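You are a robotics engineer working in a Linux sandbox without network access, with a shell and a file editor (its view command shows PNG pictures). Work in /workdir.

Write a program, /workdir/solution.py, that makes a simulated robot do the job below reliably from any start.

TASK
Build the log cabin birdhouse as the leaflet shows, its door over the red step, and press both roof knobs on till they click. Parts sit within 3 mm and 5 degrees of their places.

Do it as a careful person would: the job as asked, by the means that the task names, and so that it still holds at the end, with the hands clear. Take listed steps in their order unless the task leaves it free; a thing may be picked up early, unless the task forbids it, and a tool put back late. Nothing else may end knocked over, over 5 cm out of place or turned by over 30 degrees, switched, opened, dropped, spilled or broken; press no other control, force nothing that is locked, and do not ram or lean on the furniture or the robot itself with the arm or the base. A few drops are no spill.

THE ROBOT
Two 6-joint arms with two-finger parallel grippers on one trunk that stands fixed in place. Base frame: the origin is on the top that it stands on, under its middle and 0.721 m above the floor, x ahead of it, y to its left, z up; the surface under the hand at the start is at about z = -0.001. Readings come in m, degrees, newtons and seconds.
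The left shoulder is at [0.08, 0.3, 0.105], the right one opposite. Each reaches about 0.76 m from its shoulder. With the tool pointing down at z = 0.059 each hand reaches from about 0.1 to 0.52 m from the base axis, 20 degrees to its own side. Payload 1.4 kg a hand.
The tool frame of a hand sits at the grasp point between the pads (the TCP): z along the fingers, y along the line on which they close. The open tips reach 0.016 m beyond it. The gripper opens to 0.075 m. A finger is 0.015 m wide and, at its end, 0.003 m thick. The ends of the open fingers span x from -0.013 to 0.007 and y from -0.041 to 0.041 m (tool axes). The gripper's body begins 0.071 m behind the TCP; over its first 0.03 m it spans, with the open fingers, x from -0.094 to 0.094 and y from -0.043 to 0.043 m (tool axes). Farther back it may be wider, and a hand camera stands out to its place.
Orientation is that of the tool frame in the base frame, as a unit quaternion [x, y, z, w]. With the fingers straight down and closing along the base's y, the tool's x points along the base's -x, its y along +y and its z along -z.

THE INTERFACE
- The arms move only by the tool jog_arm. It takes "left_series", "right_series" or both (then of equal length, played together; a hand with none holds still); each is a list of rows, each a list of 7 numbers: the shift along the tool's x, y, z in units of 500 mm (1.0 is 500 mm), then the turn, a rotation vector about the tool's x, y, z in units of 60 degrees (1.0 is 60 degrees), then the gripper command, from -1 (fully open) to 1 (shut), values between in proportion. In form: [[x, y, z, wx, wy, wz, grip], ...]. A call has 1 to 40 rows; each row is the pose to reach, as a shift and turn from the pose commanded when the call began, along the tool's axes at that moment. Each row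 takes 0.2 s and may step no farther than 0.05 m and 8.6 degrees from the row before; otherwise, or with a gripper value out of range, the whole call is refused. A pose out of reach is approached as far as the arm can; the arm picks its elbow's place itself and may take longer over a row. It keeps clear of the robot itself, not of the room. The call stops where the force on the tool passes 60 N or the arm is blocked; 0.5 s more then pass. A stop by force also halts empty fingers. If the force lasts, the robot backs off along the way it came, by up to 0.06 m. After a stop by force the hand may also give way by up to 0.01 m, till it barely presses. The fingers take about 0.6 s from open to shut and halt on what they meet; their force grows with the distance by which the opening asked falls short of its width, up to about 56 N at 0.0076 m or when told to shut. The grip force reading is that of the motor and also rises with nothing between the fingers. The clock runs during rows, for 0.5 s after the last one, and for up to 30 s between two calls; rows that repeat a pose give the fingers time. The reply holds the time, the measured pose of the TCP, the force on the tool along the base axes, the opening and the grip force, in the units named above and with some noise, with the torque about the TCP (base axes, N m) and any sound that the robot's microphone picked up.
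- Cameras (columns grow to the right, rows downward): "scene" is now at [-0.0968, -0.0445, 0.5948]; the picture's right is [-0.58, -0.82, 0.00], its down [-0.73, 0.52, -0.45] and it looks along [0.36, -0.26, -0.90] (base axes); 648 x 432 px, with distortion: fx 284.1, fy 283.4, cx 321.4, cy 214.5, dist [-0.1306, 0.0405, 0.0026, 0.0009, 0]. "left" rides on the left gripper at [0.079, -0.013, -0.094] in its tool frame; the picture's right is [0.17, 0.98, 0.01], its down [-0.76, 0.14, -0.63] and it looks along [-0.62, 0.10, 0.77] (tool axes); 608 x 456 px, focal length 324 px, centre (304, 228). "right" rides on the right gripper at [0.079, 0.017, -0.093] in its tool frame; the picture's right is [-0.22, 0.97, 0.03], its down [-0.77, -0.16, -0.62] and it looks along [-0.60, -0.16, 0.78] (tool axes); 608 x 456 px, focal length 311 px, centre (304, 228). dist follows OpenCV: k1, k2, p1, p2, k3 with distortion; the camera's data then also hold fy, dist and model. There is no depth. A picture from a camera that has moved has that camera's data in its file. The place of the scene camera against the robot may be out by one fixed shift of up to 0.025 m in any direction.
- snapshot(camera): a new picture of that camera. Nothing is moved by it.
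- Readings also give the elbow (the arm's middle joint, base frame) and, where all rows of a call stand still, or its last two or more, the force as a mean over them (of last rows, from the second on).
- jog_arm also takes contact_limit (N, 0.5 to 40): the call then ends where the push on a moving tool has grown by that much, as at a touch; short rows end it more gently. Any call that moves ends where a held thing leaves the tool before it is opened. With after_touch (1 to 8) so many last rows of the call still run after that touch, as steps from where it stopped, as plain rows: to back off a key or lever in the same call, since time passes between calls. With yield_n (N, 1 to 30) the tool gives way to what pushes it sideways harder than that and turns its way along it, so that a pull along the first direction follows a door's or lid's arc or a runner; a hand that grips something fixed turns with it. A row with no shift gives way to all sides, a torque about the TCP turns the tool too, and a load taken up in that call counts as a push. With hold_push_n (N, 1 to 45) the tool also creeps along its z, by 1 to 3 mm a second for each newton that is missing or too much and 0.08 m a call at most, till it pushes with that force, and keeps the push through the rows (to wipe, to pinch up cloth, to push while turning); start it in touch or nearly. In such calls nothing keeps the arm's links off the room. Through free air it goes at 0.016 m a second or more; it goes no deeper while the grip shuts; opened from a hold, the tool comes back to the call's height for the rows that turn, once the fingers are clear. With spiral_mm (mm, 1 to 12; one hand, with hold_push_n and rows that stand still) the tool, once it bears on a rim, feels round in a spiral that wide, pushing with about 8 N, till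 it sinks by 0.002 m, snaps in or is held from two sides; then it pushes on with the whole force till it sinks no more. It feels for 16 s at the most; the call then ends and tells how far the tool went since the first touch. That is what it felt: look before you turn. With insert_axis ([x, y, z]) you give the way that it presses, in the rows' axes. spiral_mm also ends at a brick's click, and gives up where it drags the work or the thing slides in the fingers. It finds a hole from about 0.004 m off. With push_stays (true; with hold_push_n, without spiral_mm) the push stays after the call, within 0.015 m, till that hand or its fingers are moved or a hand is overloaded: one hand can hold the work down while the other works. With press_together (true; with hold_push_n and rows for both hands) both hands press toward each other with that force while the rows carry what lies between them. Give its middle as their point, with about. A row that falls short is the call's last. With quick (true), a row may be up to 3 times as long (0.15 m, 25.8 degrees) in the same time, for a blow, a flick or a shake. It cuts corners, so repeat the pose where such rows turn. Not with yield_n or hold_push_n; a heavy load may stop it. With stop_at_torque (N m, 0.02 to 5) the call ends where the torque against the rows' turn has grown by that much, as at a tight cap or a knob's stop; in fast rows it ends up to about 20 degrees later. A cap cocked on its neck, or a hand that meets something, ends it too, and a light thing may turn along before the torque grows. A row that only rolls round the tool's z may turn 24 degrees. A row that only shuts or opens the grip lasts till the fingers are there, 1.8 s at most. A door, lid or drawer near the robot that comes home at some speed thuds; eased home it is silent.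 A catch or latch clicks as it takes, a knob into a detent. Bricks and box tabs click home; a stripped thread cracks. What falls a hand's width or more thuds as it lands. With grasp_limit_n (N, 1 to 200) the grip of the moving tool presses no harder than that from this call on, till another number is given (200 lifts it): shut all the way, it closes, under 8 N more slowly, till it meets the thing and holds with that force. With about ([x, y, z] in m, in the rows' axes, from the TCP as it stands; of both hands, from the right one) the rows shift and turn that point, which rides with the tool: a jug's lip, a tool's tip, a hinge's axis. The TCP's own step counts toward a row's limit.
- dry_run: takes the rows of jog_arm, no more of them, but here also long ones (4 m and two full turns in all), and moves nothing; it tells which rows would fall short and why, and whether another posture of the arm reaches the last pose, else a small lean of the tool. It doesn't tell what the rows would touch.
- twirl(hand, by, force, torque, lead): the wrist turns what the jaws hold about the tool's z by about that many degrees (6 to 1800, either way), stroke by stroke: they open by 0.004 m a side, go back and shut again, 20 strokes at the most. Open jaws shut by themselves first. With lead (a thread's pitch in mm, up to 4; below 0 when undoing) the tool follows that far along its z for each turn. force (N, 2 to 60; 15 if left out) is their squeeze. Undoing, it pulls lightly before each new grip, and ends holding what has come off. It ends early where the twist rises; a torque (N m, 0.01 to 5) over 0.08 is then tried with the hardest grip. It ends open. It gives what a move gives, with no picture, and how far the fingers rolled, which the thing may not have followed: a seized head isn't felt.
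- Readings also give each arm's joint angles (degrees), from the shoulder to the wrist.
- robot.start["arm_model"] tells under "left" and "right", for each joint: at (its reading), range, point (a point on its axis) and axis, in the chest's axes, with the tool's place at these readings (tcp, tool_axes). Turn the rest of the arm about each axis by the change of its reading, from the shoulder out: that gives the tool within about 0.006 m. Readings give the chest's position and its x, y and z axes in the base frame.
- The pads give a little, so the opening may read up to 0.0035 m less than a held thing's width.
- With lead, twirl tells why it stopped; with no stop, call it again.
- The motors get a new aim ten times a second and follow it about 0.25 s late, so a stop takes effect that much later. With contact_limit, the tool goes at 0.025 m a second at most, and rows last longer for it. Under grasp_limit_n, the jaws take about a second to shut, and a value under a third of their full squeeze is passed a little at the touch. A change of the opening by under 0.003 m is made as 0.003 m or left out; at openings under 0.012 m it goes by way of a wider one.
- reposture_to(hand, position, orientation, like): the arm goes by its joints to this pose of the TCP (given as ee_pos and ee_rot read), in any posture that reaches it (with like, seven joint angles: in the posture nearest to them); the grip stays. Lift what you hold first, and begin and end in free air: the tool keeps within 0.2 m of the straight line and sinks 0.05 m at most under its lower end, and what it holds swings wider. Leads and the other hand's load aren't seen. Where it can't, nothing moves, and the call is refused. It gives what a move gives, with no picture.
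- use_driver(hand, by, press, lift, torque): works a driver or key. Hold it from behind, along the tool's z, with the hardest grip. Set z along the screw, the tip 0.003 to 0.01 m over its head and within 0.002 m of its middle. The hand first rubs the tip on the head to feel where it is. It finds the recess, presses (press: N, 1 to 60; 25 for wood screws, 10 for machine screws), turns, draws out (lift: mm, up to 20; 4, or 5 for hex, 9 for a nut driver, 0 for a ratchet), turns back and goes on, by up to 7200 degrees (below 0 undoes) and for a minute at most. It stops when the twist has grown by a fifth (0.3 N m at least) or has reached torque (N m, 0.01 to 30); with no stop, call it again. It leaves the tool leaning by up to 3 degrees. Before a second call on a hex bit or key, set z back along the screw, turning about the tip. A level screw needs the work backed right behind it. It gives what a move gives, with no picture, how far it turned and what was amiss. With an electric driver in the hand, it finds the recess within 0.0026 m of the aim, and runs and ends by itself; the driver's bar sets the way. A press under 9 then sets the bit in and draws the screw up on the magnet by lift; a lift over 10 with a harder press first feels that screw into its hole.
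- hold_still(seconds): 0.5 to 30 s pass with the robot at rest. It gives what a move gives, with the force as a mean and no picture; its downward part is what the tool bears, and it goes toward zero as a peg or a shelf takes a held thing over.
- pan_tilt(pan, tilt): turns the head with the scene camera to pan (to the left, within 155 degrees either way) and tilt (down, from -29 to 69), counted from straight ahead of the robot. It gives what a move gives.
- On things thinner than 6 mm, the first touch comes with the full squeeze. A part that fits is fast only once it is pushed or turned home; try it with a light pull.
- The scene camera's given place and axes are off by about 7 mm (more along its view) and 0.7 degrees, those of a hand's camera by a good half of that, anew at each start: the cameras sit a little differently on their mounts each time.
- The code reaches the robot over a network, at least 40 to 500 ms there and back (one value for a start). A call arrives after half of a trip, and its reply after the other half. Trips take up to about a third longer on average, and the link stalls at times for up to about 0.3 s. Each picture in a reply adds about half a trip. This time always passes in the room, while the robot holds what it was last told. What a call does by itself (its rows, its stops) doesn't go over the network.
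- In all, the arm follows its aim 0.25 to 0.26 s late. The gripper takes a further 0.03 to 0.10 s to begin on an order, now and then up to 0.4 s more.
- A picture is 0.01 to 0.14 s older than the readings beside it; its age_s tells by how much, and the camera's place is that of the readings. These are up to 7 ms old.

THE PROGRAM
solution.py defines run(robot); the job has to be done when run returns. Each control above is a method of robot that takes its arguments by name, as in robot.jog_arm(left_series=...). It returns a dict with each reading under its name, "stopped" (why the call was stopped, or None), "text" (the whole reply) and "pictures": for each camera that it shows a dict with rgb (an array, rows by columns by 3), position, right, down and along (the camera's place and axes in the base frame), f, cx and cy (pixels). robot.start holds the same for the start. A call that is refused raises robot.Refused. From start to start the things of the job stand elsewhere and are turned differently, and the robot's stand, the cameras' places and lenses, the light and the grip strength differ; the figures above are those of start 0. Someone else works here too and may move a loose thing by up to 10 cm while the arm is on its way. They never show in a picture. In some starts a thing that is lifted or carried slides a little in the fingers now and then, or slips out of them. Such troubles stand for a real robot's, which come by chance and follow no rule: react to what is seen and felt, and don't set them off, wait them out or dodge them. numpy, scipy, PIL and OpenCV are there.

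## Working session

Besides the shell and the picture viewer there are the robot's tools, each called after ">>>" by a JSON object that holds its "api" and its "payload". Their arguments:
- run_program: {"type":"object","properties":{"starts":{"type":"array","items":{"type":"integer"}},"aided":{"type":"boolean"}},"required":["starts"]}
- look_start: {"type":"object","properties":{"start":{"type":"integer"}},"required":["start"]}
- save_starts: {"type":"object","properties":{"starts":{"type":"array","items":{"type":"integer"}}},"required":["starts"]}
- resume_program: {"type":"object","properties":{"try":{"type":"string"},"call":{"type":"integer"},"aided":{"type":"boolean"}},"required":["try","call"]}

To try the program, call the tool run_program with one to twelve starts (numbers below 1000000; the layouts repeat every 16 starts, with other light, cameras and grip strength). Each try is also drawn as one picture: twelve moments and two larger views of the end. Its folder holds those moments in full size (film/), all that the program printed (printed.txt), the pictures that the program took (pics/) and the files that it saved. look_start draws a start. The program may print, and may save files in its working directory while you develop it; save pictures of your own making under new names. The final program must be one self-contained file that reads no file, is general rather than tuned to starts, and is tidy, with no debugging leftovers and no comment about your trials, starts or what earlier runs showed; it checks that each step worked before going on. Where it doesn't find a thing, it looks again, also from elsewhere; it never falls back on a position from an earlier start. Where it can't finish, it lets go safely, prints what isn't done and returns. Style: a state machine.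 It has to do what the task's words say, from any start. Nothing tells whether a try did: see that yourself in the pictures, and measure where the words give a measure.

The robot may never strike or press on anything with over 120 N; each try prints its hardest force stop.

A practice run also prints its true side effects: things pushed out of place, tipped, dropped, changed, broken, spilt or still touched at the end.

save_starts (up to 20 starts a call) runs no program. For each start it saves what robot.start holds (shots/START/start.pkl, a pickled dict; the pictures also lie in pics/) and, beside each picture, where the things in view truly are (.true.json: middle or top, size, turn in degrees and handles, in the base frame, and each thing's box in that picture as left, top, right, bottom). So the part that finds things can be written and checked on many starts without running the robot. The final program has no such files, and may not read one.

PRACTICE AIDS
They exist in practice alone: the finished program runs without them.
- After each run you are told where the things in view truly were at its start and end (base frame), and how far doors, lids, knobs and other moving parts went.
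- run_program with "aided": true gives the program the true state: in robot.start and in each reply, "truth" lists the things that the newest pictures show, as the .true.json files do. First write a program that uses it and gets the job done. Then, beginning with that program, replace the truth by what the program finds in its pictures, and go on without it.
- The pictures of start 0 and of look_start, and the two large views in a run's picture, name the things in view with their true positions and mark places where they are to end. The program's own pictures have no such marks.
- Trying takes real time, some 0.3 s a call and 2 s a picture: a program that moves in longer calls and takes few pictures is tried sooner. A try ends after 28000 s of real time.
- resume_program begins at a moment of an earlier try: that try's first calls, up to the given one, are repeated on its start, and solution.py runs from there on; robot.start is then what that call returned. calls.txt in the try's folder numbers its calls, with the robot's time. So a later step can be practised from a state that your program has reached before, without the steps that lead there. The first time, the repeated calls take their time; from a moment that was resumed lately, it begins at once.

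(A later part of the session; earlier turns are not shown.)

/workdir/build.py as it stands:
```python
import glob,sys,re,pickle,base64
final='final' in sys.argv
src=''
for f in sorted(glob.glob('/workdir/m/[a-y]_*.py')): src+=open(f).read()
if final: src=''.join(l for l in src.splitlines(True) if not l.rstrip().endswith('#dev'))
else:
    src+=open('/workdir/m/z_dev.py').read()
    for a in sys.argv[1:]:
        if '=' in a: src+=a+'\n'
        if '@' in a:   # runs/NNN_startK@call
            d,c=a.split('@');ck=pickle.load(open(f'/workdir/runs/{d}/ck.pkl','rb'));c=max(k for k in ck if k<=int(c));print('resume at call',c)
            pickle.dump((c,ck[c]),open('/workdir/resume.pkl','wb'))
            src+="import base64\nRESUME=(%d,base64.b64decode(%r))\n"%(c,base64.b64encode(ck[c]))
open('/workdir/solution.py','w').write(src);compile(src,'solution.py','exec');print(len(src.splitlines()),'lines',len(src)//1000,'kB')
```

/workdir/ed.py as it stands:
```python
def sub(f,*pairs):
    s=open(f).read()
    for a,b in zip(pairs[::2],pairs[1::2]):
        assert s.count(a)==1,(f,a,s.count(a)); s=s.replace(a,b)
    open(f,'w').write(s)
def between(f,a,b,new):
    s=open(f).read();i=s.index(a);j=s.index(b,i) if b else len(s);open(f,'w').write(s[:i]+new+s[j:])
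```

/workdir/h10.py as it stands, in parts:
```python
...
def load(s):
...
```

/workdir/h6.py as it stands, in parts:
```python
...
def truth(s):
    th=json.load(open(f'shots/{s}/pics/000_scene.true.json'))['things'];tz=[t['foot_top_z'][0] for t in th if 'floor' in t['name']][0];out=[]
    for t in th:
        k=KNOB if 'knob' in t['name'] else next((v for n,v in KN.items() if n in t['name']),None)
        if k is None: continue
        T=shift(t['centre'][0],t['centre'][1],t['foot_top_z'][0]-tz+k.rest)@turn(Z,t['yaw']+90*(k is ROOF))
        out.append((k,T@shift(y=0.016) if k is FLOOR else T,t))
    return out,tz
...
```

>>> {"api": "run_program", "payload": {"starts": [3,4,6,7,9,10,11,12], "aided": true}}

```text
start 3: the program ran to its end; ended at 277 s after 197 calls; force stops 0; side effects: none; picture: runs/017_start3/film.png
truly, at the start (base frame, m): birdhouse floor middle [0.334, -0.283, 0.012], turned 83.0 degrees; long log middle [0.355, -0.756, 0.015], turned -8.0 degrees; long log middle [0.359, -0.704, 0.015], turned -3.0 degrees; short log middle [0.433, -0.134, 0.015], turned -7.0 degrees; short log middle [0.437, -0.072, 0.015], turned -3.0 degrees; long log middle [0.373, -0.638, 0.015], turned -13.0 degrees; long log middle [0.373, -0.602, 0.015], turned 168.0 degrees; short log middle [0.448, -0.021, 0.015], turned 3.0 degrees; short log middle [0.444, 0.021, 0.015], turned -1.0 degrees; long log middle [0.386, -0.551, 0.015], turned -13.0 degrees; long log middle [0.375, -0.511, 0.015], turned -11.0 degrees; short log middle [0.428, 0.07, 0.015], turned 8.0 degrees; short log middle [0.426, 0.133, 0.015], turned -1.0 degrees; door gable middle [0.322, -0.062, 0.053], turned -107.0 degrees; plain gable middle [0.242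, -0.059, 0.053], turned -89.0 degrees; birdhouse roof middle [0.173, -0.678, 0.042], turned 81.0 degrees
truly, at the end (base frame, m): birdhouse floor middle [0.334, -0.283, 0.012], turned 83.0 degrees; long log middle [0.355, -0.756, 0.015], turned -8.0 degrees; long log middle [0.359, -0.704, 0.015], turned -3.0 degrees; short log middle [0.311, -0.338, 0.035], turned -7.0 degrees; short log middle [0.34, -0.224, 0.035], turned 62.0 degrees; long log middle [0.373, -0.638, 0.015], turned -13.0 degrees; long log middle [0.373, -0.602, 0.015], turned 168.0 degrees; short log middle [0.447, -0.018, 0.015], turned 4.0 degrees; short log middle [0.443, 0.025, 0.015], turned -1.0 degrees; long log middle [0.274, -0.275, 0.025], turned 83.0 degrees; long log middle [0.363, -0.286, 0.025], turned 82.0 degrees; short log middle [0.426, 0.074, 0.015], turned 9.0 degrees; short log middle [0.424, 0.136, 0.015], turned -1.0 degrees; door gable middle [0.311, -0.105, 0.024], turned -118.0 degrees; plain gable middle [0.242, -0.056, 0.053], turned -88.0 degrees; birdhouse roof middle [0.173, -0.678, 0.042], turned 81.0 degrees
Traceback (most recent call last):
  File "solution.py", line 2301, in run
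    b.run()
    ~~~~~^^
  File "solution.py", line 1698, in run
    state = dev_hook(self, state)  #dev
  File "solution.py", line 2292, in dev_hook
    if DROPDATA and state and state.__name__ == 'choose' and len(b.bench.mounted) >= RNG[1]: return dev_drops(b)
                                                                                                    ~~~~~~~~~^^^
  File "solution.py", line 2287, in dev_drops
    if view: bench.register(view); cks.append((len(PICS) - 1, dev_save(b, b.choose)))
                                                              ~~~~~~~~^^^^^^^^^^^^^
  File "solution.py", line 2242, in dev_save
    p.dump((b.__dict__, state.__name__))
    ~~~~~~^^^^^^^^^^^^^^^^^^^^^^^^^^^^^^
AttributeError: Can't get local object 'dev_drops.<locals>.<lambda>'
final 3 worst long log 2 [0.6, -0.5, 0.5] 
placed 3 pictures 43 real 406 cpu 74 sim 274.8

start 4: the program ran to its end; ended at 173 s after 102 calls; force stops 0; side effects: none; picture: runs/017_start4/film.png
truly, at the start (base frame, m): birdhouse floor middle [0.25, -0.458, 0.009], turned -29.0 degrees; long log middle [0.059, -0.859, 0.012], turned -28.0 degrees; long log middle [0.096, -0.808, 0.012], turned -29.0 degrees; short log middle [0.382, -0.352, 0.012], turned -37.0 degrees; short log middle [0.418, -0.317, 0.012], turned -31.0 degrees; long log middle [0.12, -0.765, 0.012], turned -28.0 degrees; long log middle [0.126, -0.717, 0.012], turned -19.0 degrees; short log middle [0.429, -0.26, 0.012], turned -46.0 degrees; short log middle [0.471, -0.224, 0.012], turned -30.0 degrees; long log middle [0.146, -0.664, 0.012], turned -23.0 degrees; long log middle [0.192, -0.628, 0.012], turned -26.0 degrees; short log middle [0.509, -0.195, 0.012], turned -27.0 degrees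; short log middle [0.524, -0.14, 0.012], turned -34.0 degrees; door gable middle [0.324, -0.208, 0.05], turned -140.0 degrees; plain gable middle [0.262, -0.174, 0.05], turned 48.0 degrees; birdhouse roof middle [-0.115, -0.617, 0.038], turned -19.0 degrees
truly, at the end (base frame, m): birdhouse floor middle [0.25, -0.458, 0.009], turned -29.0 degrees; long log middle [0.059, -0.859, 0.012], turned -28.0 degrees; long log middle [0.096, -0.808, 0.012], turned -29.0 degrees; short log middle [0.382, -0.352, 0.012], turned -37.0 degrees; short log middle [0.418, -0.317, 0.012], turned -31.0 degrees; long log middle [0.12, -0.765, 0.012], turned -28.0 degrees; long log middle [0.126, -0.717, 0.012], turned -19.0 degrees; short log middle [0.429, -0.26, 0.012], turned -46.0 degrees; short log middle [0.471, -0.224, 0.012], turned -30.0 degrees; long log middle [0.146, -0.664, 0.012], turned -23.0 degrees; long log middle [0.234, -0.5, 0.022], turned 46.0 degrees; short log middle [0.509, -0.195, 0.012], turned -27.0 degrees; short log middle [0.524, -0.14, 0.012], turned -34.0 degrees; door gable middle [0.324, -0.208, 0.05], turned -140.0 degrees; plain gable middle [0.267, -0.165, 0.05], turned 53.0 degrees; birdhouse roof middle [-0.115, -0.617, 0.038], turned -19.0 degrees
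Traceback (most recent call last):
  File "solution.py", line 2301, in run
    b.run()
    ~~~~~^^
  File "solution.py", line 1698, in run
    state = dev_hook(self, state)  #dev
  File "solution.py", line 2292, in dev_hook
    if DROPDATA and state and state.__name__ == 'choose' and len(b.bench.mounted) >= RNG[1]: return dev_drops(b)
                                                                                                    ~~~~~~~~~^^^
  File "solution.py", line 2287, in dev_drops
    if view: bench.register(view); cks.append((len(PICS) - 1, dev_save(b, b.choose)))
                                                              ~~~~~~~~^^^^^^^^^^^^^
  File "solution.py", line 2242, in dev_save
    p.dump((b.__dict__, state.__name__))
    ~~~~~~^^^^^^^^^^^^^^^^^^^^^^^^^^^^^^
AttributeError: Can't get local object 'dev_drops.<locals>.<lambda>'
eval ValueError('max() iterable argument is empty')
placed 0 pictures 25 real 282 cpu 52 sim 170.3

start 6: the program ran to its end; ended at 213 s after 136 calls; force stops 0; side effects: none; picture: runs/017_start6/film.png
truly, at the start (base frame, m): birdhouse floor middle [0.272, -0.216, 0.011], turned 105.0 degrees; long log middle [0.384, -0.647, 0.014], turned -8.0 degrees; long log middle [0.395, -0.595, 0.014], turned -2.0 degrees; short log middle [0.358, -0.046, 0.014], turned 6.0 degrees; short log middle [0.355, 0.006, 0.014], turned 179.0 degrees; long log middle [0.384, -0.555, 0.014], turned -3.0 degrees; long log middle [0.396, -0.519, 0.014], turned -5.0 degrees; short log middle [0.372, 0.062, 0.014], turned 12.0 degrees; short log middle [0.355, 0.12, 0.014], turned 2.0 degrees; long log middle [0.405, -0.471, 0.014], turned 1.0 degrees; long log middle [0.378, -0.427, 0.014], turned 3.0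 degrees; short log middle [0.354, 0.158, 0.014], turned 5.0 degrees; short log middle [0.334, 0.196, 0.014], turned 0.0 degrees; door gable middle [0.176, 0.009, 0.052], turned -92.0 degrees; plain gable middle [0.25, 0.026, 0.052], turned -86.0 degrees; birdhouse roof middle [0.151, -0.547, 0.04], turned 12.0 degrees
truly, at the end (base frame, m): birdhouse floor middle [0.272, -0.216, 0.011], turned 105.0 degrees; long log middle [0.384, -0.647, 0.014], turned -8.0 degrees; long log middle [0.395, -0.595, 0.014], turned -2.0 degrees; short log middle [0.358, -0.046, 0.014], turned 6.0 degrees; short log middle [0.355, 0.006, 0.014], turned 179.0 degrees; long log middle [0.384, -0.555, 0.014], turned -3.0 degrees; long log middle [0.396, -0.519, 0.014], turned -5.0 degrees; short log middle [0.372, 0.062, 0.014], turned 12.0 degrees; short log middle [0.355, 0.12, 0.014], turned 2.0 degrees; long log middle [0.372, -0.422, 0.014], turned 2.0 degrees; long log middle [0.3, -0.209, 0.024], turned 105.0 degrees; short log middle [0.354, 0.158, 0.014], turned 5.0 degrees; short log middle [0.334, 0.196, 0.014], turned 0.0 degrees; door gable middle [0.147, -0.074, 0.058], turned -98.0 degrees; plain gable middle [0.25, 0.026, 0.052], turned -86.0 degrees; birdhouse roof middle [0.151, -0.547, 0.04], turned 12.0 degrees
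Traceback (most recent call last):
  File "solution.py", line 2301, in run
    b.run()
    ~~~~~^^
  File "solution.py", line 1698, in run
    state = dev_hook(self, state)  #dev
  File "solution.py", line 2292, in dev_hook
    if DROPDATA and state and state.__name__ == 'choose' and len(b.bench.mounted) >= RNG[1]: return dev_drops(b)
                                                                                                    ~~~~~~~~~^^^
  File "solution.py", line 2287, in dev_drops
    if view: bench.register(view); cks.append((len(PICS) - 1, dev_save(b, b.choose)))
                                                              ~~~~~~~~^^^^^^^^^^^^^
  File "solution.py", line 2242, in dev_save
    p.dump((b.__dict__, state.__name__))
    ~~~~~~^^^^^^^^^^^^^^^^^^^^^^^^^^^^^^
AttributeError: Can't get local object 'dev_drops.<locals>.<lambda>'
final 1 worst long log 1 [-0.5, 0.1, 0.5] 
placed 1 pictures 31 real 305 cpu 47 sim 210.5

start 7: the program ran to its end; ended at 357 s after 291 calls; force stops 0; side effects: none; picture: runs/017_start7/film.png
truly, at the start (base frame, m): birdhouse floor middle [0.268, -0.261, 0.007], turned 174.0 degrees; long log middle [0.314, -0.706, 0.01], turned -179.0 degrees; long log middle [0.313, -0.657, 0.01], turned 2.0 degrees; short log middle [0.408, -0.088, 0.01], turned -3.0 degrees; short log middle [0.41, -0.039, 0.01], turned -2.0 degrees; long log middle [0.311, -0.608, 0.01], turned 3.0 degrees; long log middle [0.295, -0.55, 0.01], turned 14.0 degrees; short log middle [0.423, 0.016, 0.01], turned 18.0 degrees; short log middle [0.403, 0.062, 0.01], turned -176.0 degrees; long log middle [0.3, -0.496, 0.01], turned 2.0 degrees; long log middle [0.307, -0.462, 0.01], turned 3.0 degrees; short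 log middle [0.412, 0.104, 0.01], turned -2.0 degrees; short log middle [0.423, 0.153, 0.01], turned 1.0 degrees; door gable middle [0.27, 0.004, 0.048], turned -85.0 degrees; plain gable middle [0.209, -0.008, 0.048], turned -92.0 degrees; birdhouse roof middle [0.064, -0.559, 0.036], turned 159.0 degrees
truly, at the end (base frame, m): birdhouse floor middle [0.268, -0.261, 0.007], turned 174.0 degrees; long log middle [0.314, -0.706, 0.01], turned -179.0 degrees; long log middle [0.261, -0.322, 0.04], turned -5.0 degrees; short log middle [0.323, -0.282, 0.03], turned 85.0 degrees; short log middle [0.208, -0.271, 0.03], turned 84.0 degrees; long log middle [0.27, -0.232, 0.04], turned -6.0 degrees; long log middle [0.295, -0.55, 0.01], turned 14.0 degrees; short log middle [0.325, -0.289, 0.055], turned 84.0 degrees; short log middle [0.403, 0.062, 0.01], turned -176.0 degrees; long log middle [0.262, -0.322, 0.02], turned -6.0 degrees; long log middle [0.27, -0.232, 0.02], turned -6.0 degrees; short log middle [0.412, 0.104, 0.01], turned -2.0 degrees; short log middle [0.423, 0.153, 0.01], turned 1.0 degrees; door gable middle [0.27, 0.004, 0.048], turned -85.0 degrees; plain gable middle [0.21, -0.005, 0.048], turned -92.0 degrees; birdhouse roof middle [0.064, -0.559, 0.036], turned 159.0 degrees
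Traceback (most recent call last):
  File "solution.py", line 2301, in run
    b.run()
    ~~~~~^^
  File "solution.py", line 1698, in run
    state = dev_hook(self, state)  #dev
  File "solution.py", line 2292, in dev_hook
    if DROPDATA and state and state.__name__ == 'choose' and len(b.bench.mounted) >= RNG[1]: return dev_drops(b)
                                                                                                    ~~~~~~~~~^^^
  File "solution.py", line 2287, in dev_drops
    if view: bench.register(view); cks.append((len(PICS) - 1, dev_save(b, b.choose)))
                                                              ~~~~~~~~^^^^^^^^^^^^^
  File "solution.py", line 2242, in dev_save
    p.dump((b.__dict__, state.__name__))
    ~~~~~~^^^^^^^^^^^^^^^^^^^^^^^^^^^^^^
AttributeError: Can't get local object 'dev_drops.<locals>.<lambda>'
final 6 worst short log 1 [1.1, -0.9, 0.5] 
placed 6 pictures 54 real 479 cpu 72 sim 355.4

start 9: the program ran to its end; ended at 319 s after 223 calls; force stops 0; side effects: none; picture: runs/017_start9/film.png
truly, at the start (base frame, m): birdhouse floor middle [0.282, -0.273, 0.011], turned -91.0 degrees; long log middle [0.278, -0.715, 0.014], turned 2.0 degrees; long log middle [0.288, -0.653, 0.014], turned -14.0 degrees; short log middle [0.378, -0.117, 0.014], turned -3.0 degrees; short log middle [0.37, -0.074, 0.014], turned 3.0 degrees; long log middle [0.295, -0.614, 0.014], turned -10.0 degrees; long log middle [0.301, -0.575, 0.014], turned -5.0 degrees; short log middle [0.39, -0.028, 0.014], turned -3.0 degrees; short log middle [0.367, 0.03, 0.014], turned -14.0 degrees; long log middle [0.304, -0.526, 0.014], turned -4.0 degrees; long log middle [0.286, -0.466, 0.014], turned -6.0 degrees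; short log middle [0.377, 0.073, 0.014], turned -11.0 degrees; short log middle [0.379, 0.132, 0.014], turned -10.0 degrees; door gable middle [0.181, -0.028, 0.052], turned -87.0 degrees; plain gable middle [0.259, -0.048, 0.052], turned 99.0 degrees; birdhouse roof middle [0.072, -0.59, 0.04], turned -19.0 degrees
truly, at the end (base frame, m): birdhouse floor middle [0.282, -0.273, 0.011], turned -91.0 degrees; long log middle [0.278, -0.715, 0.014], turned 2.0 degrees; long log middle [0.287, -0.653, 0.014], turned -14.0 degrees; short log middle [0.3, -0.216, 0.034], turned -1.0 degrees; short log middle [0.297, -0.332, 0.034], turned -1.0 degrees; long log middle [0.324, -0.381, 0.039], turned 52.0 degrees; short log middle [0.39, -0.028, 0.014], turned -3.0 degrees; short log middle [0.367, 0.03, 0.014], turned -14.0 degrees; long log middle [0.343, -0.275, 0.024], turned 88.0 degrees; long log middle [0.253, -0.273, 0.024], turned 88.0 degrees; short log middle [0.377, 0.073, 0.014], turned -11.0 degrees; short log middle [0.379, 0.132, 0.014], turned -10.0 degrees; door gable middle [0.233, -0.086, 0.053], turned -82.0 degrees; plain gable middle [0.259, -0.048, 0.052], turned 99.0 degrees; birdhouse roof middle [0.072, -0.59, 0.04], turned -19.0 degrees; roof knob middle [0.256, 0.099, 0.014], turned -33.0 degrees
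Traceback (most recent call last):
  File "solution.py", line 2301, in run
    b.run()
    ~~~~~^^
  File "solution.py", line 1698, in run
    state = dev_hook(self, state)  #dev
  File "solution.py", line 2292, in dev_hook
    if DROPDATA and state and state.__name__ == 'choose' and len(b.bench.mounted) >= RNG[1]: return dev_drops(b)
                                                                                                    ~~~~~~~~~^^^
  File "solution.py", line 2287, in dev_drops
    if view: bench.register(view); cks.append((len(PICS) - 1, dev_save(b, b.choose)))
                                                              ~~~~~~~~^^^^^^^^^^^^^
  File "solution.py", line 2242, in dev_save
    p.dump((b.__dict__, state.__name__))
    ~~~~~~^^^^^^^^^^^^^^^^^^^^^^^^^^^^^^
AttributeError: Can't get local object 'dev_drops.<locals>.<lambda>'
final 4 worst short log 1 [0.7, 1.0, 0.5] 
placed 4 pictures 42 real 420 cpu 58 sim 316.4

start 10: the program ran to its end; ended at 244 s after 167 calls; force stops 0; side effects: none; picture: runs/017_start10/film.png
truly, at the start (base frame, m): birdhouse floor middle [0.257, -0.248, 0.011], turned -13.0 degrees; long log middle [0.311, -0.688, 0.014], turned -175.0 degrees; long log middle [0.314, -0.63, 0.014], turned 8.0 degrees; short log middle [0.376, -0.071, 0.014], turned -4.0 degrees; short log middle [0.374, -0.024, 0.014], turned 6.0 degrees; long log middle [0.319, -0.589, 0.014], turned 5.0 degrees; long log middle [0.299, -0.541, 0.014], turned -5.0 degrees; short log middle [0.38, 0.025, 0.014], turned -169.0 degrees; short log middle [0.378, 0.083, 0.014], turned -2.0 degrees; long log middle [0.296, -0.501, 0.014], turned -3.0 degrees; long log middle [0.314, -0.452, 0.014], turned -172.0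 degrees; short log middle [0.367, 0.123, 0.014], turned 2.0 degrees; short log middle [0.355, 0.177, 0.014], turned 1.0 degrees; door gable middle [0.158, 0.021, 0.052], turned 90.0 degrees; plain gable middle [0.227, 0.018, 0.052], turned 78.0 degrees; birdhouse roof middle [0.075, -0.571, 0.041], turned 28.0 degrees
truly, at the end (base frame, m): birdhouse floor middle [0.257, -0.249, 0.011], turned -13.0 degrees; long log middle [0.311, -0.688, 0.014], turned -175.0 degrees; short log middle [0.376, -0.07, 0.014], turned -4.0 degrees; short log middle [0.374, -0.024, 0.014], turned 6.0 degrees; long log middle [0.319, -0.589, 0.014], turned 5.0 degrees; long log middle [0.299, -0.541, 0.014], turned -5.0 degrees; short log middle [0.258, -0.235, 0.039], turned -102.0 degrees; short log middle [0.378, 0.084, 0.014], turned -3.0 degrees; long log middle [0.251, -0.278, 0.024], turned -13.0 degrees; long log middle [0.269, -0.19, 0.024], turned 167.0 degrees; short log middle [0.367, 0.123, 0.014], turned 2.0 degrees; short log middle [0.355, 0.178, 0.014], turned 1.0 degrees; door gable middle [0.158, 0.021, 0.052], turned 89.0 degrees; plain gable middle [0.275, -0.139, 0.033], turned 0.0 degrees; birdhouse roof middle [0.075, -0.571, 0.041], turned 28.0 degrees; roof knob middle [0.247, 0.146, 0.014], turned 121.0 degrees
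Traceback (most recent call last):
  File "solution.py", line 2301, in run
    b.run()
    ~~~~~^^
  File "solution.py", line 1698, in run
    state = dev_hook(self, state)  #dev
  File "solution.py", line 2292, in dev_hook
    if DROPDATA and state and state.__name__ == 'choose' and len(b.bench.mounted) >= RNG[1]: return dev_drops(b)
                                                                                                    ~~~~~~~~~^^^
  File "solution.py", line 2287, in dev_drops
    if view: bench.register(view); cks.append((len(PICS) - 1, dev_save(b, b.choose)))
                                                              ~~~~~~~~^^^^^^^^^^^^^
  File "solution.py", line 2242, in dev_save
    p.dump((b.__dict__, state.__name__))
    ~~~~~~^^^^^^^^^^^^^^^^^^^^^^^^^^^^^^
AttributeError: Can't get local object 'dev_drops.<locals>.<lambda>'
final 2 worst long log 2 [-1.6, -0.8, 0.5] 
placed 2 pictures 36 real 366 cpu 63 sim 242.4

start 11: the program ran to its end; ended at 311 s after 198 calls; force stops 0; side effects: none; picture: runs/017_start11/film.png
truly, at the start (base frame, m): birdhouse floor middle [0.376, -0.276, 0.011], turned 93.0 degrees; long log middle [0.414, -0.703, 0.014], turned 1.0 degrees; long log middle [0.4, -0.653, 0.014], turned -2.0 degrees; short log middle [0.436, -0.074, 0.014], turned -9.0 degrees; short log middle [0.407, -0.018, 0.014], turned 8.0 degrees; long log middle [0.397, -0.607, 0.014], turned 2.0 degrees; long log middle [0.409, -0.557, 0.014], turned 1.0 degrees; short log middle [0.434, 0.024, 0.014], turned 3.0 degrees; short log middle [0.419, 0.07, 0.014], turned 6.0 degrees; long log middle [0.413, -0.517, 0.014], turned -4.0 degrees; long log middle [0.394, -0.457, 0.014], turned 10.0 degrees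; short log middle [0.426, 0.111, 0.014], turned 9.0 degrees; short log middle [0.437, 0.166, 0.014], turned -5.0 degrees; door gable middle [0.243, -0.015, 0.052], turned -98.0 degrees; plain gable middle [0.286, -0.016, 0.052], turned 81.0 degrees; birdhouse roof middle [0.187, -0.612, 0.041], turned 176.0 degrees
truly, at the end (base frame, m): birdhouse floor middle [0.376, -0.276, 0.011], turned 93.0 degrees; long log middle [0.414, -0.703, 0.014], turned 1.0 degrees; long log middle [0.4, -0.653, 0.014], turned -2.0 degrees; short log middle [0.351, -0.191, 0.027], turned 70.0 degrees; short log middle [0.363, -0.335, 0.034], turned 3.0 degrees; long log middle [0.397, -0.607, 0.014], turned 2.0 degrees; short log middle [0.442, 0.036, 0.014], turned -8.0 degrees; short log middle [0.419, 0.071, 0.014], turned 6.0 degrees; long log middle [0.405, -0.275, 0.024], turned 93.0 degrees; long log middle [0.315, -0.279, 0.024], turned 93.0 degrees; short log middle [0.426, 0.111, 0.014], turned 9.0 degrees; short log middle [0.437, 0.166, 0.014], turned -5.0 degrees; door gable middle [0.393, -0.05, 0.019], turned -93.0 degrees; plain gable middle [0.286, -0.016, 0.052], turned 81.0 degrees; birdhouse roof middle [0.187, -0.612, 0.041], turned 176.0 degrees; roof knob middle [0.278, 0.153, 0.014], turned -153.0 degrees
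Traceback (most recent call last):
  File "solution.py", line 2301, in run
    b.run()
    ~~~~~^^
  File "solution.py", line 1698, in run
    state = dev_hook(self, state)  #dev
  File "solution.py", line 2292, in dev_hook
    if DROPDATA and state and state.__name__ == 'choose' and len(b.bench.mounted) >= RNG[1]: return dev_drops(b)
                                                                                                    ~~~~~~~~~^^^
  File "solution.py", line 2287, in dev_drops
    if view: bench.register(view); cks.append((len(PICS) - 1, dev_save(b, b.choose)))
                                                              ~~~~~~~~^^^^^^^^^^^^^
  File "solution.py", line 2242, in dev_save
    p.dump((b.__dict__, state.__name__))
    ~~~~~~^^^^^^^^^^^^^^^^^^^^^^^^^^^^^^
AttributeError: Can't get local object 'dev_drops.<locals>.<lambda>'
final 3 worst long log 1 [-0.5, -0.0, 0.5] 
placed 3 pictures 43 real 421 cpu 64 sim 307.7

start 12: the program ran to its end; ended at 169 s after 121 calls; force stops 0; side effects: none; picture: runs/017_start12/film.png
truly, at the start (base frame, m): birdhouse floor middle [0.322, -0.202, 0.01], turned 171.0 degrees; long log middle [0.393, -0.623, 0.013], turned -4.0 degrees; long log middle [0.398, -0.583, 0.013], turned -7.0 degrees; short log middle [0.417, -0.058, 0.013], turned -13.0 degrees; short log middle [0.413, -0.004, 0.013], turned 5.0 degrees; long log middle [0.384, -0.531, 0.013], turned -15.0 degrees; long log middle [0.397, -0.491, 0.013], turned -19.0 degrees; short log middle [0.418, 0.045, 0.013], turned -1.0 degrees; short log middle [0.423, 0.103, 0.013], turned -7.0 degrees; long log middle [0.404, -0.434, 0.013], turned 179.0 degrees; long log middle [0.406, -0.379, 0.013], turned -2.0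 degrees; short log middle [0.427, 0.142, 0.013], turned -6.0 degrees; short log middle [0.427, 0.18, 0.013], turned -2.0 degrees; door gable middle [0.289, 0.032, 0.051], turned -96.0 degrees; plain gable middle [0.219, 0.051, 0.051], turned -102.0 degrees; birdhouse roof middle [0.121, -0.52, 0.04], turned 34.0 degrees
truly, at the end (base frame, m): birdhouse floor middle [0.322, -0.202, 0.01], turned 171.0 degrees; long log middle [0.393, -0.623, 0.013], turned -4.0 degrees; long log middle [0.398, -0.583, 0.013], turned -7.0 degrees; short log middle [0.417, -0.058, 0.013], turned -13.0 degrees; short log middle [0.413, -0.004, 0.013], turned 5.0 degrees; long log middle [0.384, -0.531, 0.013], turned -15.0 degrees; long log middle [0.397, -0.491, 0.013], turned -19.0 degrees; short log middle [0.418, 0.045, 0.013], turned -1.0 degrees; short log middle [0.423, 0.103, 0.013], turned -7.0 degrees; long log middle [0.318, -0.183, 0.023], turned 84.0 degrees; short log middle [0.427, 0.142, 0.013], turned -6.0 degrees; short log middle [0.427, 0.18, 0.013], turned -2.0 degrees; door gable middle [0.29, 0.032, 0.051], turned -96.0 degrees; plain gable middle [0.196, 0.052, 0.013], turned -113.0 degrees; birdhouse roof middle [0.121, -0.52, 0.04], turned 34.0 degrees; roof knob middle [0.313, 0.183, 0.013], turned -96.0 degrees
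Traceback (most recent call last):
  File "solution.py", line 2301, in run
    b.run()
    ~~~~~^^
  File "solution.py", line 1698, in run
    state = dev_hook(self, state)  #dev
  File "solution.py", line 2292, in dev_hook
    if DROPDATA and state and state.__name__ == 'choose' and len(b.bench.mounted) >= RNG[1]: return dev_drops(b)
                                                                                                    ~~~~~~~~~^^^
  File "solution.py", line 2287, in dev_drops
    if view: bench.register(view); cks.append((len(PICS) - 1, dev_save(b, b.choose)))
                                                              ~~~~~~~~^^^^^^^^^^^^^
  File "solution.py", line 2242, in dev_save
    p.dump((b.__dict__, state.__name__))
    ~~~~~~^^^^^^^^^^^^^^^^^^^^^^^^^^^^^^
AttributeError: Can't get local object 'dev_drops.<locals>.<lambda>'
eval ValueError('max() iterable argument is empty')
placed 0 pictures 31 real 267 cpu 48 sim 166.8
```

```bash
cd /workdir && python - <<'E'
from ed import *
sub('m/z_dev.py',"p.dump((b.__dict__, state.__name__))","p.dump(({k: v for k, v in b.__dict__.items() if k != 'target'}, state.__name__))")
E
python build.py DROPDATA=True CAP=3000; rm -rf runs/017_*/pics
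```

```text
2315 lines 113 kB
```

>>> {"api": "run_program", "payload": {"starts": [3,4,7,9,10,11], "aided": true}}

```text
start 3: the program ran to its end; ended at 487 s after 378 calls; force stops 0; side effects: none; picture: runs/018_start3/film.png
truly, at the start (base frame, m): birdhouse floor middle [0.334, -0.283, 0.012], turned 83.0 degrees; long log middle [0.355, -0.756, 0.015], turned -8.0 degrees; long log middle [0.359, -0.704, 0.015], turned -3.0 degrees; short log middle [0.433, -0.134, 0.015], turned -7.0 degrees; short log middle [0.437, -0.072, 0.015], turned -3.0 degrees; long log middle [0.373, -0.638, 0.015], turned -13.0 degrees; long log middle [0.373, -0.602, 0.015], turned 168.0 degrees; short log middle [0.448, -0.021, 0.015], turned 3.0 degrees; short log middle [0.444, 0.021, 0.015], turned -1.0 degrees; long log middle [0.386, -0.551, 0.015], turned -13.0 degrees; long log middle [0.375, -0.511, 0.015], turned -11.0 degrees; short log middle [0.428, 0.07, 0.015], turned 8.0 degrees; short log middle [0.426, 0.133, 0.015], turned -1.0 degrees; door gable middle [0.322, -0.062, 0.053], turned -107.0 degrees; plain gable middle [0.242, -0.059, 0.053], turned -89.0 degrees; birdhouse roof middle [0.173, -0.678, 0.042], turned 81.0 degrees
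truly, at the end (base frame, m): birdhouse floor middle [0.335, -0.283, 0.012], turned 83.0 degrees; long log middle [0.359, -0.757, 0.015], turned -11.0 degrees; long log middle [0.42, -0.564, 0.019], turned 7.0 degrees; short log middle [0.311, -0.339, 0.035], turned -7.0 degrees; short log middle [0.335, -0.234, 0.036], turned 51.0 degrees; long log middle [0.386, -0.615, 0.015], turned -6.0 degrees; long log middle [0.274, -0.275, 0.025], turned -97.0 degrees; short log middle [0.42, -0.062, 0.016], turned -32.0 degrees; short log middle [0.426, -0.095, 0.015], turned -29.0 degrees; long log middle [0.287, -0.509, 0.015], turned 13.0 degrees; long log middle [0.363, -0.287, 0.025], turned 82.0 degrees; short log middle [0.427, 0.073, 0.015], turned 9.0 degrees; short log middle [0.424, 0.136, 0.015], turned 0.0 degrees; door gable middle [0.366, -0.173, 0.049], turned -120.0 degrees; plain gable middle [0.23, -0.058, 0.053], turned -94.0 degrees; birdhouse roof middle [0.216, -0.641, 0.045], turned 80.0 degrees
final 3 worst short log 1 [-0.5, 1.0, 0.5] 
placed 3 pictures 67 real 540 cpu 79 sim 485.4

start 4: the program ran to its end; ended at 391 s after 266 calls; force stops 0; side effects: none; picture: runs/018_start4/film.png
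truly, at the start (base frame, m): birdhouse floor middle [0.25, -0.458, 0.009], turned -29.0 degrees; long log middle [0.059, -0.859, 0.012], turned -28.0 degrees; long log middle [0.096, -0.808, 0.012], turned -29.0 degrees; short log middle [0.382, -0.352, 0.012], turned -37.0 degrees; short log middle [0.418, -0.317, 0.012], turned -31.0 degrees; long log middle [0.12, -0.765, 0.012], turned -28.0 degrees; long log middle [0.126, -0.717, 0.012], turned -19.0 degrees; short log middle [0.429, -0.26, 0.012], turned -46.0 degrees; short log middle [0.471, -0.224, 0.012], turned -30.0 degrees; long log middle [0.146, -0.664, 0.012], turned -23.0 degrees; long log middle [0.192, -0.628, 0.012], turned -26.0 degrees; short log middle [0.509, -0.195, 0.012], turned -27.0 degrees; short log middle [0.524, -0.14, 0.012], turned -34.0 degrees; door gable middle [0.324, -0.208, 0.05], turned -140.0 degrees; plain gable middle [0.262, -0.174, 0.05], turned 48.0 degrees; birdhouse roof middle [-0.115, -0.617, 0.038], turned -19.0 degrees
truly, at the end (base frame, m): birdhouse floor middle [0.25, -0.458, 0.009], turned -29.0 degrees; long log middle [0.059, -0.859, 0.012], turned -28.0 degrees; long log middle [0.096, -0.808, 0.012], turned -29.0 degrees; short log middle [0.389, -0.342, 0.012], turned -52.0 degrees; short log middle [0.325, -0.366, 0.006], turned -35.0 degrees; long log middle [0.12, -0.765, 0.012], turned -28.0 degrees; long log middle [0.126, -0.717, 0.012], turned -14.0 degrees; short log middle [0.429, -0.26, 0.012], turned -46.0 degrees; short log middle [0.471, -0.224, 0.012], turned -30.0 degrees; long log middle [0.215, -0.6, 0.006], turned -30.0 degrees; long log middle [0.236, -0.484, 0.022], turned -29.0 degrees; short log middle [0.509, -0.195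, 0.012], turned -27.0 degrees; short log middle [0.524, -0.14, 0.012], turned -34.0 degrees; door gable middle [0.284, -0.168, 0.032], turned -117.0 degrees; plain gable middle [0.23, -0.149, 0.019], turned 54.0 degrees; birdhouse roof middle [-0.114, -0.617, 0.038], turned -19.0 degrees
eval ValueError('max() iterable argument is empty')
placed 0 pictures 51 real 418 cpu 65 sim 388.2

start 7: the program ran to its end; ended at 533 s after 444 calls; force stops 0; side effects: wren short3 on the floor; picture: runs/018_start7/film.png
truly, at the start (base frame, m): birdhouse floor middle [0.268, -0.261, 0.007], turned 174.0 degrees; long log middle [0.314, -0.706, 0.01], turned -179.0 degrees; long log middle [0.313, -0.657, 0.01], turned 2.0 degrees; short log middle [0.408, -0.088, 0.01], turned -3.0 degrees; short log middle [0.41, -0.039, 0.01], turned -2.0 degrees; long log middle [0.311, -0.608, 0.01], turned 3.0 degrees; long log middle [0.295, -0.55, 0.01], turned 14.0 degrees; short log middle [0.423, 0.016, 0.01], turned 18.0 degrees; short log middle [0.403, 0.062, 0.01], turned -176.0 degrees; long log middle [0.3, -0.496, 0.01], turned 2.0 degrees; long log middle [0.307, -0.462, 0.01], turned 3.0 degrees; short log middle [0.412, 0.104, 0.01], turned -2.0 degrees; short log middle [0.423, 0.153, 0.01], turned 1.0 degrees; door gable middle [0.27, 0.004, 0.048], turned -85.0 degrees; plain gable middle [0.209, -0.008, 0.048], turned -92.0 degrees; birdhouse roof middle [0.064, -0.559, 0.036], turned 159.0 degrees
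truly, at the end (base frame, m): birdhouse floor middle [0.268, -0.261, 0.007], turned 174.0 degrees; long log middle [0.32, -0.669, 0.01], turned 180.0 degrees; long log middle [0.262, -0.322, 0.04], turned -5.0 degrees; short log middle [0.324, -0.282, 0.03], turned 85.0 degrees; short log middle [0.208, -0.271, 0.03], turned 84.0 degrees; long log middle [0.27, -0.232, 0.04], turned -6.0 degrees; long log middle [0.254, -0.255, 0.057], turned 29.0 degrees; short log middle [0.295, -0.284, 0.056], turned 57.0 degrees; long log middle [0.262, -0.321, 0.02], turned -6.0 degrees; long log middle [0.271, -0.232, 0.02], turned -6.0 degrees; short log middle [0.412, 0.094, 0.01], turned -3.0 degrees; short log middle [0.423, 0.153, 0.01], turned 1.0 degrees; door gable middle [0.273, 0.004, 0.048], turned -85.0 degrees; plain gable middle [0.242, -0.007, 0.042], turned -87.0 degrees; birdhouse roof middle [0.101, -0.561, 0.036], turned -175.0 degrees; roof knob middle [0.228, 0.098, 0.008], turned -56.0 degrees
final 6 worst short log 1 [0.1, -1.0, 0.5] 
placed 6 pictures 76 real 582 cpu 73 sim 531.6

start 9: the program ran to its end; ended at 516 s after 377 calls; force stops 0; side effects: none; picture: runs/018_start9/film.png
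truly, at the start (base frame, m): birdhouse floor middle [0.282, -0.273, 0.011], turned -91.0 degrees; long log middle [0.278, -0.715, 0.014], turned 2.0 degrees; long log middle [0.288, -0.653, 0.014], turned -14.0 degrees; short log middle [0.378, -0.117, 0.014], turned -3.0 degrees; short log middle [0.37, -0.074, 0.014], turned 3.0 degrees; long log middle [0.295, -0.614, 0.014], turned -10.0 degrees; long log middle [0.301, -0.575, 0.014], turned -5.0 degrees; short log middle [0.39, -0.028, 0.014], turned -3.0 degrees; short log middle [0.367, 0.03, 0.014], turned -14.0 degrees; long log middle [0.304, -0.526, 0.014], turned -4.0 degrees; long log middle [0.286, -0.466, 0.014], turned -6.0 degrees; short log middle [0.377, 0.073, 0.014], turned -11.0 degrees; short log middle [0.379, 0.132, 0.014], turned -10.0 degrees; door gable middle [0.181, -0.028, 0.052], turned -87.0 degrees; plain gable middle [0.259, -0.048, 0.052], turned 99.0 degrees; birdhouse roof middle [0.072, -0.59, 0.04], turned -19.0 degrees
truly, at the end (base frame, m): birdhouse floor middle [0.282, -0.273, 0.011], turned -92.0 degrees; long log middle [0.278, -0.715, 0.014], turned 2.0 degrees; long log middle [0.327, -0.403, 0.008], turned 19.0 degrees; short log middle [0.299, -0.215, 0.034], turned -2.0 degrees; short log middle [0.296, -0.331, 0.034], turned -1.0 degrees; long log middle [0.352, -0.428, 0.016], turned 18.0 degrees; long log middle [0.34, -0.475, 0.018], turned 19.0 degrees; short log middle [0.353, -0.17, 0.008], turned -1.0 degrees; short log middle [0.372, 0.037, 0.014], turned -12.0 degrees; long log middle [0.343, -0.274, 0.024], turned 88.0 degrees; long log middle [0.253, -0.272, 0.024], turned 88.0 degrees; short log middle [0.377, 0.073, 0.014], turned -11.0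 degrees; short log middle [0.379, 0.132, 0.014], turned -10.0 degrees; door gable middle [0.181, -0.09, 0.018], turned -85.0 degrees; plain gable middle [0.241, -0.031, 0.052], turned 104.0 degrees; birdhouse roof middle [0.218, -0.51, 0.055], turned 17.0 degrees
final 4 worst short log 1 [-0.6, -1.0, 0.5] 
placed 4 pictures 65 real 541 cpu 62 sim 513.4

start 10: the program ran to its end; ended at 240 s after 168 calls; force stops 0; side effects: none; picture: runs/018_start10/film.png
truly, at the start (base frame, m): birdhouse floor middle [0.257, -0.248, 0.011], turned -13.0 degrees; long log middle [0.311, -0.688, 0.014], turned -175.0 degrees; long log middle [0.314, -0.63, 0.014], turned 8.0 degrees; short log middle [0.376, -0.071, 0.014], turned -4.0 degrees; short log middle [0.374, -0.024, 0.014], turned 6.0 degrees; long log middle [0.319, -0.589, 0.014], turned 5.0 degrees; long log middle [0.299, -0.541, 0.014], turned -5.0 degrees; short log middle [0.38, 0.025, 0.014], turned -169.0 degrees; short log middle [0.378, 0.083, 0.014], turned -2.0 degrees; long log middle [0.296, -0.501, 0.014], turned -3.0 degrees; long log middle [0.314, -0.452, 0.014], turned -172.0 degrees; short log middle [0.367, 0.123, 0.014], turned 2.0 degrees; short log middle [0.355, 0.177, 0.014], turned 1.0 degrees; door gable middle [0.158, 0.021, 0.052], turned 90.0 degrees; plain gable middle [0.227, 0.018, 0.052], turned 78.0 degrees; birdhouse roof middle [0.075, -0.571, 0.041], turned 28.0 degrees
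truly, at the end (base frame, m): birdhouse floor middle [0.257, -0.248, 0.011], turned -13.0 degrees; long log middle [0.311, -0.688, 0.014], turned -175.0 degrees; long log middle [0.314, -0.63, 0.014], turned 8.0 degrees; short log middle [0.376, -0.071, 0.014], turned -4.0 degrees; short log middle [0.374, -0.025, 0.014], turned 6.0 degrees; long log middle [0.319, -0.589, 0.014], turned 5.0 degrees; long log middle [0.299, -0.541, 0.014], turned -5.0 degrees; short log middle [0.271, -0.23, 0.044], turned -101.0 degrees; short log middle [0.378, 0.083, 0.014], turned -3.0 degrees; long log middle [0.251, -0.277, 0.024], turned -13.0 degrees; long log middle [0.27, -0.189, 0.024], turned 167.0 degrees; short log middle [0.368, 0.122, 0.014], turned 2.0 degrees; short log middle [0.355, 0.177, 0.014], turned 1.0 degrees; door gable middle [0.17, -0.182, 0.037], turned 66.0 degrees; plain gable middle [0.23, 0.028, 0.052], turned 78.0 degrees; birdhouse roof middle [0.075, -0.571, 0.041], turned 28.0 degrees
final 2 worst long log 1 [0.7, -0.6, 0.5] 
placed 2 pictures 34 real 296 cpu 61 sim 234.4

start 11: the program ran to its end; ended at 585 s after 399 calls; force stops 0; side effects: wren knob0 on the floor; wren roof is still touched; picture: runs/018_start11/film.png
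truly, at the start (base frame, m): birdhouse floor middle [0.376, -0.276, 0.011], turned 93.0 degrees; long log middle [0.414, -0.703, 0.014], turned 1.0 degrees; long log middle [0.4, -0.653, 0.014], turned -2.0 degrees; short log middle [0.436, -0.074, 0.014], turned -9.0 degrees; short log middle [0.407, -0.018, 0.014], turned 8.0 degrees; long log middle [0.397, -0.607, 0.014], turned 2.0 degrees; long log middle [0.409, -0.557, 0.014], turned 1.0 degrees; short log middle [0.434, 0.024, 0.014], turned 3.0 degrees; short log middle [0.419, 0.07, 0.014], turned 6.0 degrees; long log middle [0.413, -0.517, 0.014], turned -4.0 degrees; long log middle [0.394, -0.457, 0.014], turned 10.0 degrees; short log middle [0.426, 0.111, 0.014], turned 9.0 degrees; short log middle [0.437, 0.166, 0.014], turned -5.0 degrees; door gable middle [0.243, -0.015, 0.052], turned -98.0 degrees; plain gable middle [0.286, -0.016, 0.052], turned 81.0 degrees; birdhouse roof middle [0.187, -0.612, 0.041], turned 176.0 degrees
truly, at the end (base frame, m): birdhouse floor middle [0.376, -0.276, 0.011], turned 93.0 degrees; long log middle [0.414, -0.703, 0.014], turned 1.0 degrees; long log middle [0.437, -0.499, 0.018], turned 17.0 degrees; short log middle [0.352, -0.231, 0.033], turned 90.0 degrees; short log middle [0.362, -0.335, 0.034], turned 3.0 degrees; long log middle [0.399, -0.465, 0.014], turned 16.0 degrees; long log middle [0.41, -0.56, 0.014], turned 1.0 degrees; short log middle [0.363, -0.28, 0.042], turned -4.0 degrees; short log middle [0.404, -0.193, 0.045], turned 12.0 degrees; long log middle [0.404, -0.275, 0.024], turned 93.0 degrees; long log middle [0.314, -0.279, 0.024], turned 93.0 degrees; short log middle [0.426, 0.111, 0.014], turned 9.0 degrees; short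 log middle [0.437, 0.166, 0.014], turned -5.0 degrees; door gable middle [0.451, -0.084, 0.02], turned -85.0 degrees; plain gable middle [0.41, -0.289, 0.092], turned 85.0 degrees; birdhouse roof middle [0.258, -0.568, 0.051], turned -171.0 degrees
final 3 worst short log 1 [-0.2, 1.1, 0.5] 
placed 3 pictures 69 real 588 cpu 79 sim 582.6
```

```bash
cd /workdir && cat > tdrop.py <<'E'
import pickle,glob,numpy as np,cv2,sys
np.set_printoptions(precision=0,suppress=True)
tiles={}
for d in sorted(glob.glob('runs/018_*')):
    D=pickle.load(open(d+'/drops.pkl','rb'));T=pickle.load(open(d+'/truth.pkl','rb'));P,_=pickle.load(open(d+'/trace.pkl','rb'))
    for n,(k,pose,cks) in enumerate(D):
        if not cks: print(d[9:],n,k,'no view');continue
        no=cks[0][0];tr=[t for c,p,t in T if p in [c[0] for c in cks]]
        th=[x for t in tr for x in (t['things'] if isinstance(t,dict) else t) if k in x['name'] and ('knob' in x['name'])==(k=='knob')]
        before=[x for c,p,t in T if p<no for x in (t['things'] if isinstance(t,dict) else t) if k in x['name']]
        new=[x for x in th if not any(np.abs(np.array(x['centre'])-y['centre']).max()<.0015 and x['yaw']==y['yaw'] for y in before)] or th
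        x=min(new,key=lambda x:np.hypot(*(np.array(x['centre'])-pose[:3,3])[:2]),default=None)
        print(d[9:],n,k,'pic',no,'z0 %d'%(pose[2,3]*1000),x and ('d',(np.array(x['centre'])-pose[:3,3])[:2]*1000,'z',x['centre'][2],'tilt',x['tilt'],x['foot_top_z']))
        p=P[no];im=cv2.imdecode(p['png'],1);c=np.linalg.inv(p['cam'])@np.r_[(x['centre'] if x else pose[:3,3]*[1,1,0]),1];u=(c[:2]/c[2]*p['f']+[p['cx'],p['cy']]).astype(int)
        im=cv2.copyMakeBorder(im,300,300,300,300,0);u=np.clip(u,0,[600,450])+300;t=cv2.resize(im[u[1]-130:u[1]+130,u[0]-130:u[0]+130],(200,200),interpolation=cv2.INTER_AREA)
        cv2.putText(t,f'{d[14:]}/{n} {x and x["tilt"]}',(2,14),0,.5,(0,255,0),1);tiles.setdefault('log' if 'log' in k else 'other',[]).append(t)
for k,v in tiles.items():
    v+= [v[0]*0]*(-len(v)%7);cv2.imwrite(f'v/drop_{k}.png',np.vstack([np.hstack(v[i:i+7]) for i in range(0,len(v),7)]))
E
python tdrop.py | sed 's/array//; s/[(),]//g' | tr -d "'" | sort -k3,3
```

```text
start10 1 gable pic 28 z0 92 d [ -3. -51.] z 0.037 tilt 60 [-0.003 0.076]
start11 1 gable pic 41 z0 138 d [84. 63.] z 0.02 tilt 90 [0.004 0.037]
start11 5 gable pic 54 z0 118 d [ 17. -10.] z 0.092 tilt 4 [0.043 0.141]
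start3 1 gable pic 40 z0 87 d [19. 32.] z 0.049 tilt 58 [0.004 0.093]
start3 5 gable pic 52 z0 69 d [-41.  48.] z 0.057 tilt 3 [0.005 0.109]
start4 1 gable pic 24 z0 134 d [-55.  61.] z 0.018 tilt 82 [0.002 0.035]
start4 5 gable pic 36 z0 36 d [ 0. -1.] z 0.113 tilt 0 [0.065 0.161]
start7 1 gable pic 52 z0 137 d [11.  9.] z 0.043 tilt 39 [-0.001 0.086]
start9 1 gable pic 41 z0 139 d [-16.  33.] z 0.053 tilt 1 [0.004 0.102]
start9 5 gable pic 53 z0 34 d [-14.  10.] z 0.073 tilt 0 [0.025 0.121]
start10 2 knob pic 31 z0 139 None
start11 2 knob pic 44 z0 118 None
start11 6 knob pic 57 z0 29 None
start3 2 knob pic 43 z0 117 d [-7. 53.] z 0.015 tilt 0 [0.005 0.025]
start3 6 knob pic 55 z0 102 d [ 46. 163.] z 0.015 tilt 0 [0.005 0.025]
start4 2 knob pic 27 z0 147 None
start4 6 knob pic 39 z0 36 None
start7 2 knob pic 55 z0 35 d [-58. -21.] z 0.008 tilt 90 [-0.003 0.019]
start9 2 knob pic 44 z0 93 d [-28.  26.] z 0.013 tilt 90 [0.001 0.024]
start11 3 long log pic 47 z0 69 d [-51.   7.] z 0.014 tilt 0 [0.004 0.024]
start11 7 long log pic 60 z0 73 d [-32. -23.] z 0.018 tilt 177 [0.004 0.032]
start3 3 long log pic 46 z0 65 d [ -9. -42.] z 0.015 tilt 0 [0.005 0.025]
start3 7 long log pic 58 z0 89 d [  2. -16.] z 0.019 tilt 177 [0.005 0.032]
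start4 0 long log pic 21 z0 40 d [-10.  -7.] z 0.022 tilt 0 [0.012 0.032]
start4 3 long log pic 30 z0 69 d [ -22. -118.] z 0.006 tilt 90 [-0.004 0.016]
start4 7 long log pic 42 z0 44 d [-11.  -5.] z 0.012 tilt 0 [0.002 0.022]
start7 3 long log pic 58 z0 106 d [ 1. -1.] z 0.059 tilt 23 [0.029 0.089]
start7 5 long log pic 67 z0 64 d [-35. -11.] z 0.01 tilt 180 [0.0 0.019]
start9 0 long log pic 38 z0 116 d [-12.  -6.] z 0.015 tilt 98 [-0.003 0.033]
start9 3 long log pic 47 z0 89 d [-0. -7.] z 0.015 tilt 98 [-0.003 0.032]
start9 6 long log pic 56 z0 78 d [14. -7.] z 0.017 tilt 14 [-0.003 0.037]
start11 9 roof pic 66 z0 142 d [-43. -37.] z 0.051 tilt 4 [0.004 0.098]
start3 9 roof pic 64 z0 142 d [-41. -41.] z 0.045 tilt 0 [0.005 0.084]
start4 9 roof pic 48 z0 113 d [-8. -2.] z 0.038 tilt 2 [-0.004 0.081]
start7 7 roof pic 73 z0 141 d [-44. -21.] z 0.036 tilt 2 [-0.006 0.079]
start9 8 roof pic 62 z0 162 d [-29. -22.] z 0.055 tilt 7 [0.004 0.106]
start10 0 short log pic 25 z0 77 d [56. 21.] z 0.044 tilt 90 [0.034 0.054]
start11 0 short log pic 38 z0 36 d [-12. -12.] z 0.09 tilt 1 [0.08 0.1]
start11 4 short log pic 51 z0 72 d [ -8. -18.] z 0.045 tilt 36 [0.031 0.059]
start11 8 short log pic 63 z0 73 d [-8.  1.] z 0.033 tilt 8 [0.014 0.052]
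start3 0 short log pic 37 z0 46 d [ -2. -15.] z 0.134 tilt 1 [0.123 0.145]
start3 4 short log pic 49 z0 90 d [21. 83.] z 0.016 tilt 44 [0.002 0.03]
start3 8 short log pic 61 z0 98 d [44. 85.] z 0.015 tilt 90 [0.005 0.025]
start4 4 short log pic 33 z0 43 d [ -3. -12.] z 0.012 tilt 0 [0.002 0.022]
start4 8 short log pic 45 z0 78 d [ 5. 20.] z 0.006 tilt 136 [-0.008 0.02]
start7 0 short log pic 49 z0 73 d [-19.  -2.] z 0.085 tilt 7 [0.066 0.103]
start7 4 short log pic 61 z0 105 d [183. -63.] z -0.716 tilt 0 [-0.726 -0.707]
start7 6 short log pic 70 z0 50 d [-18.  34.] z 0.01 tilt 44 [-0.004 0.024]
start9 4 short log pic 50 z0 98 d [32. 31.] z 0.008 tilt 90 [-0.002 0.018]
start9 7 short log pic 59 z0 70 d [ 2. 67.] z 0.014 tilt 90 [0.004 0.024]
```

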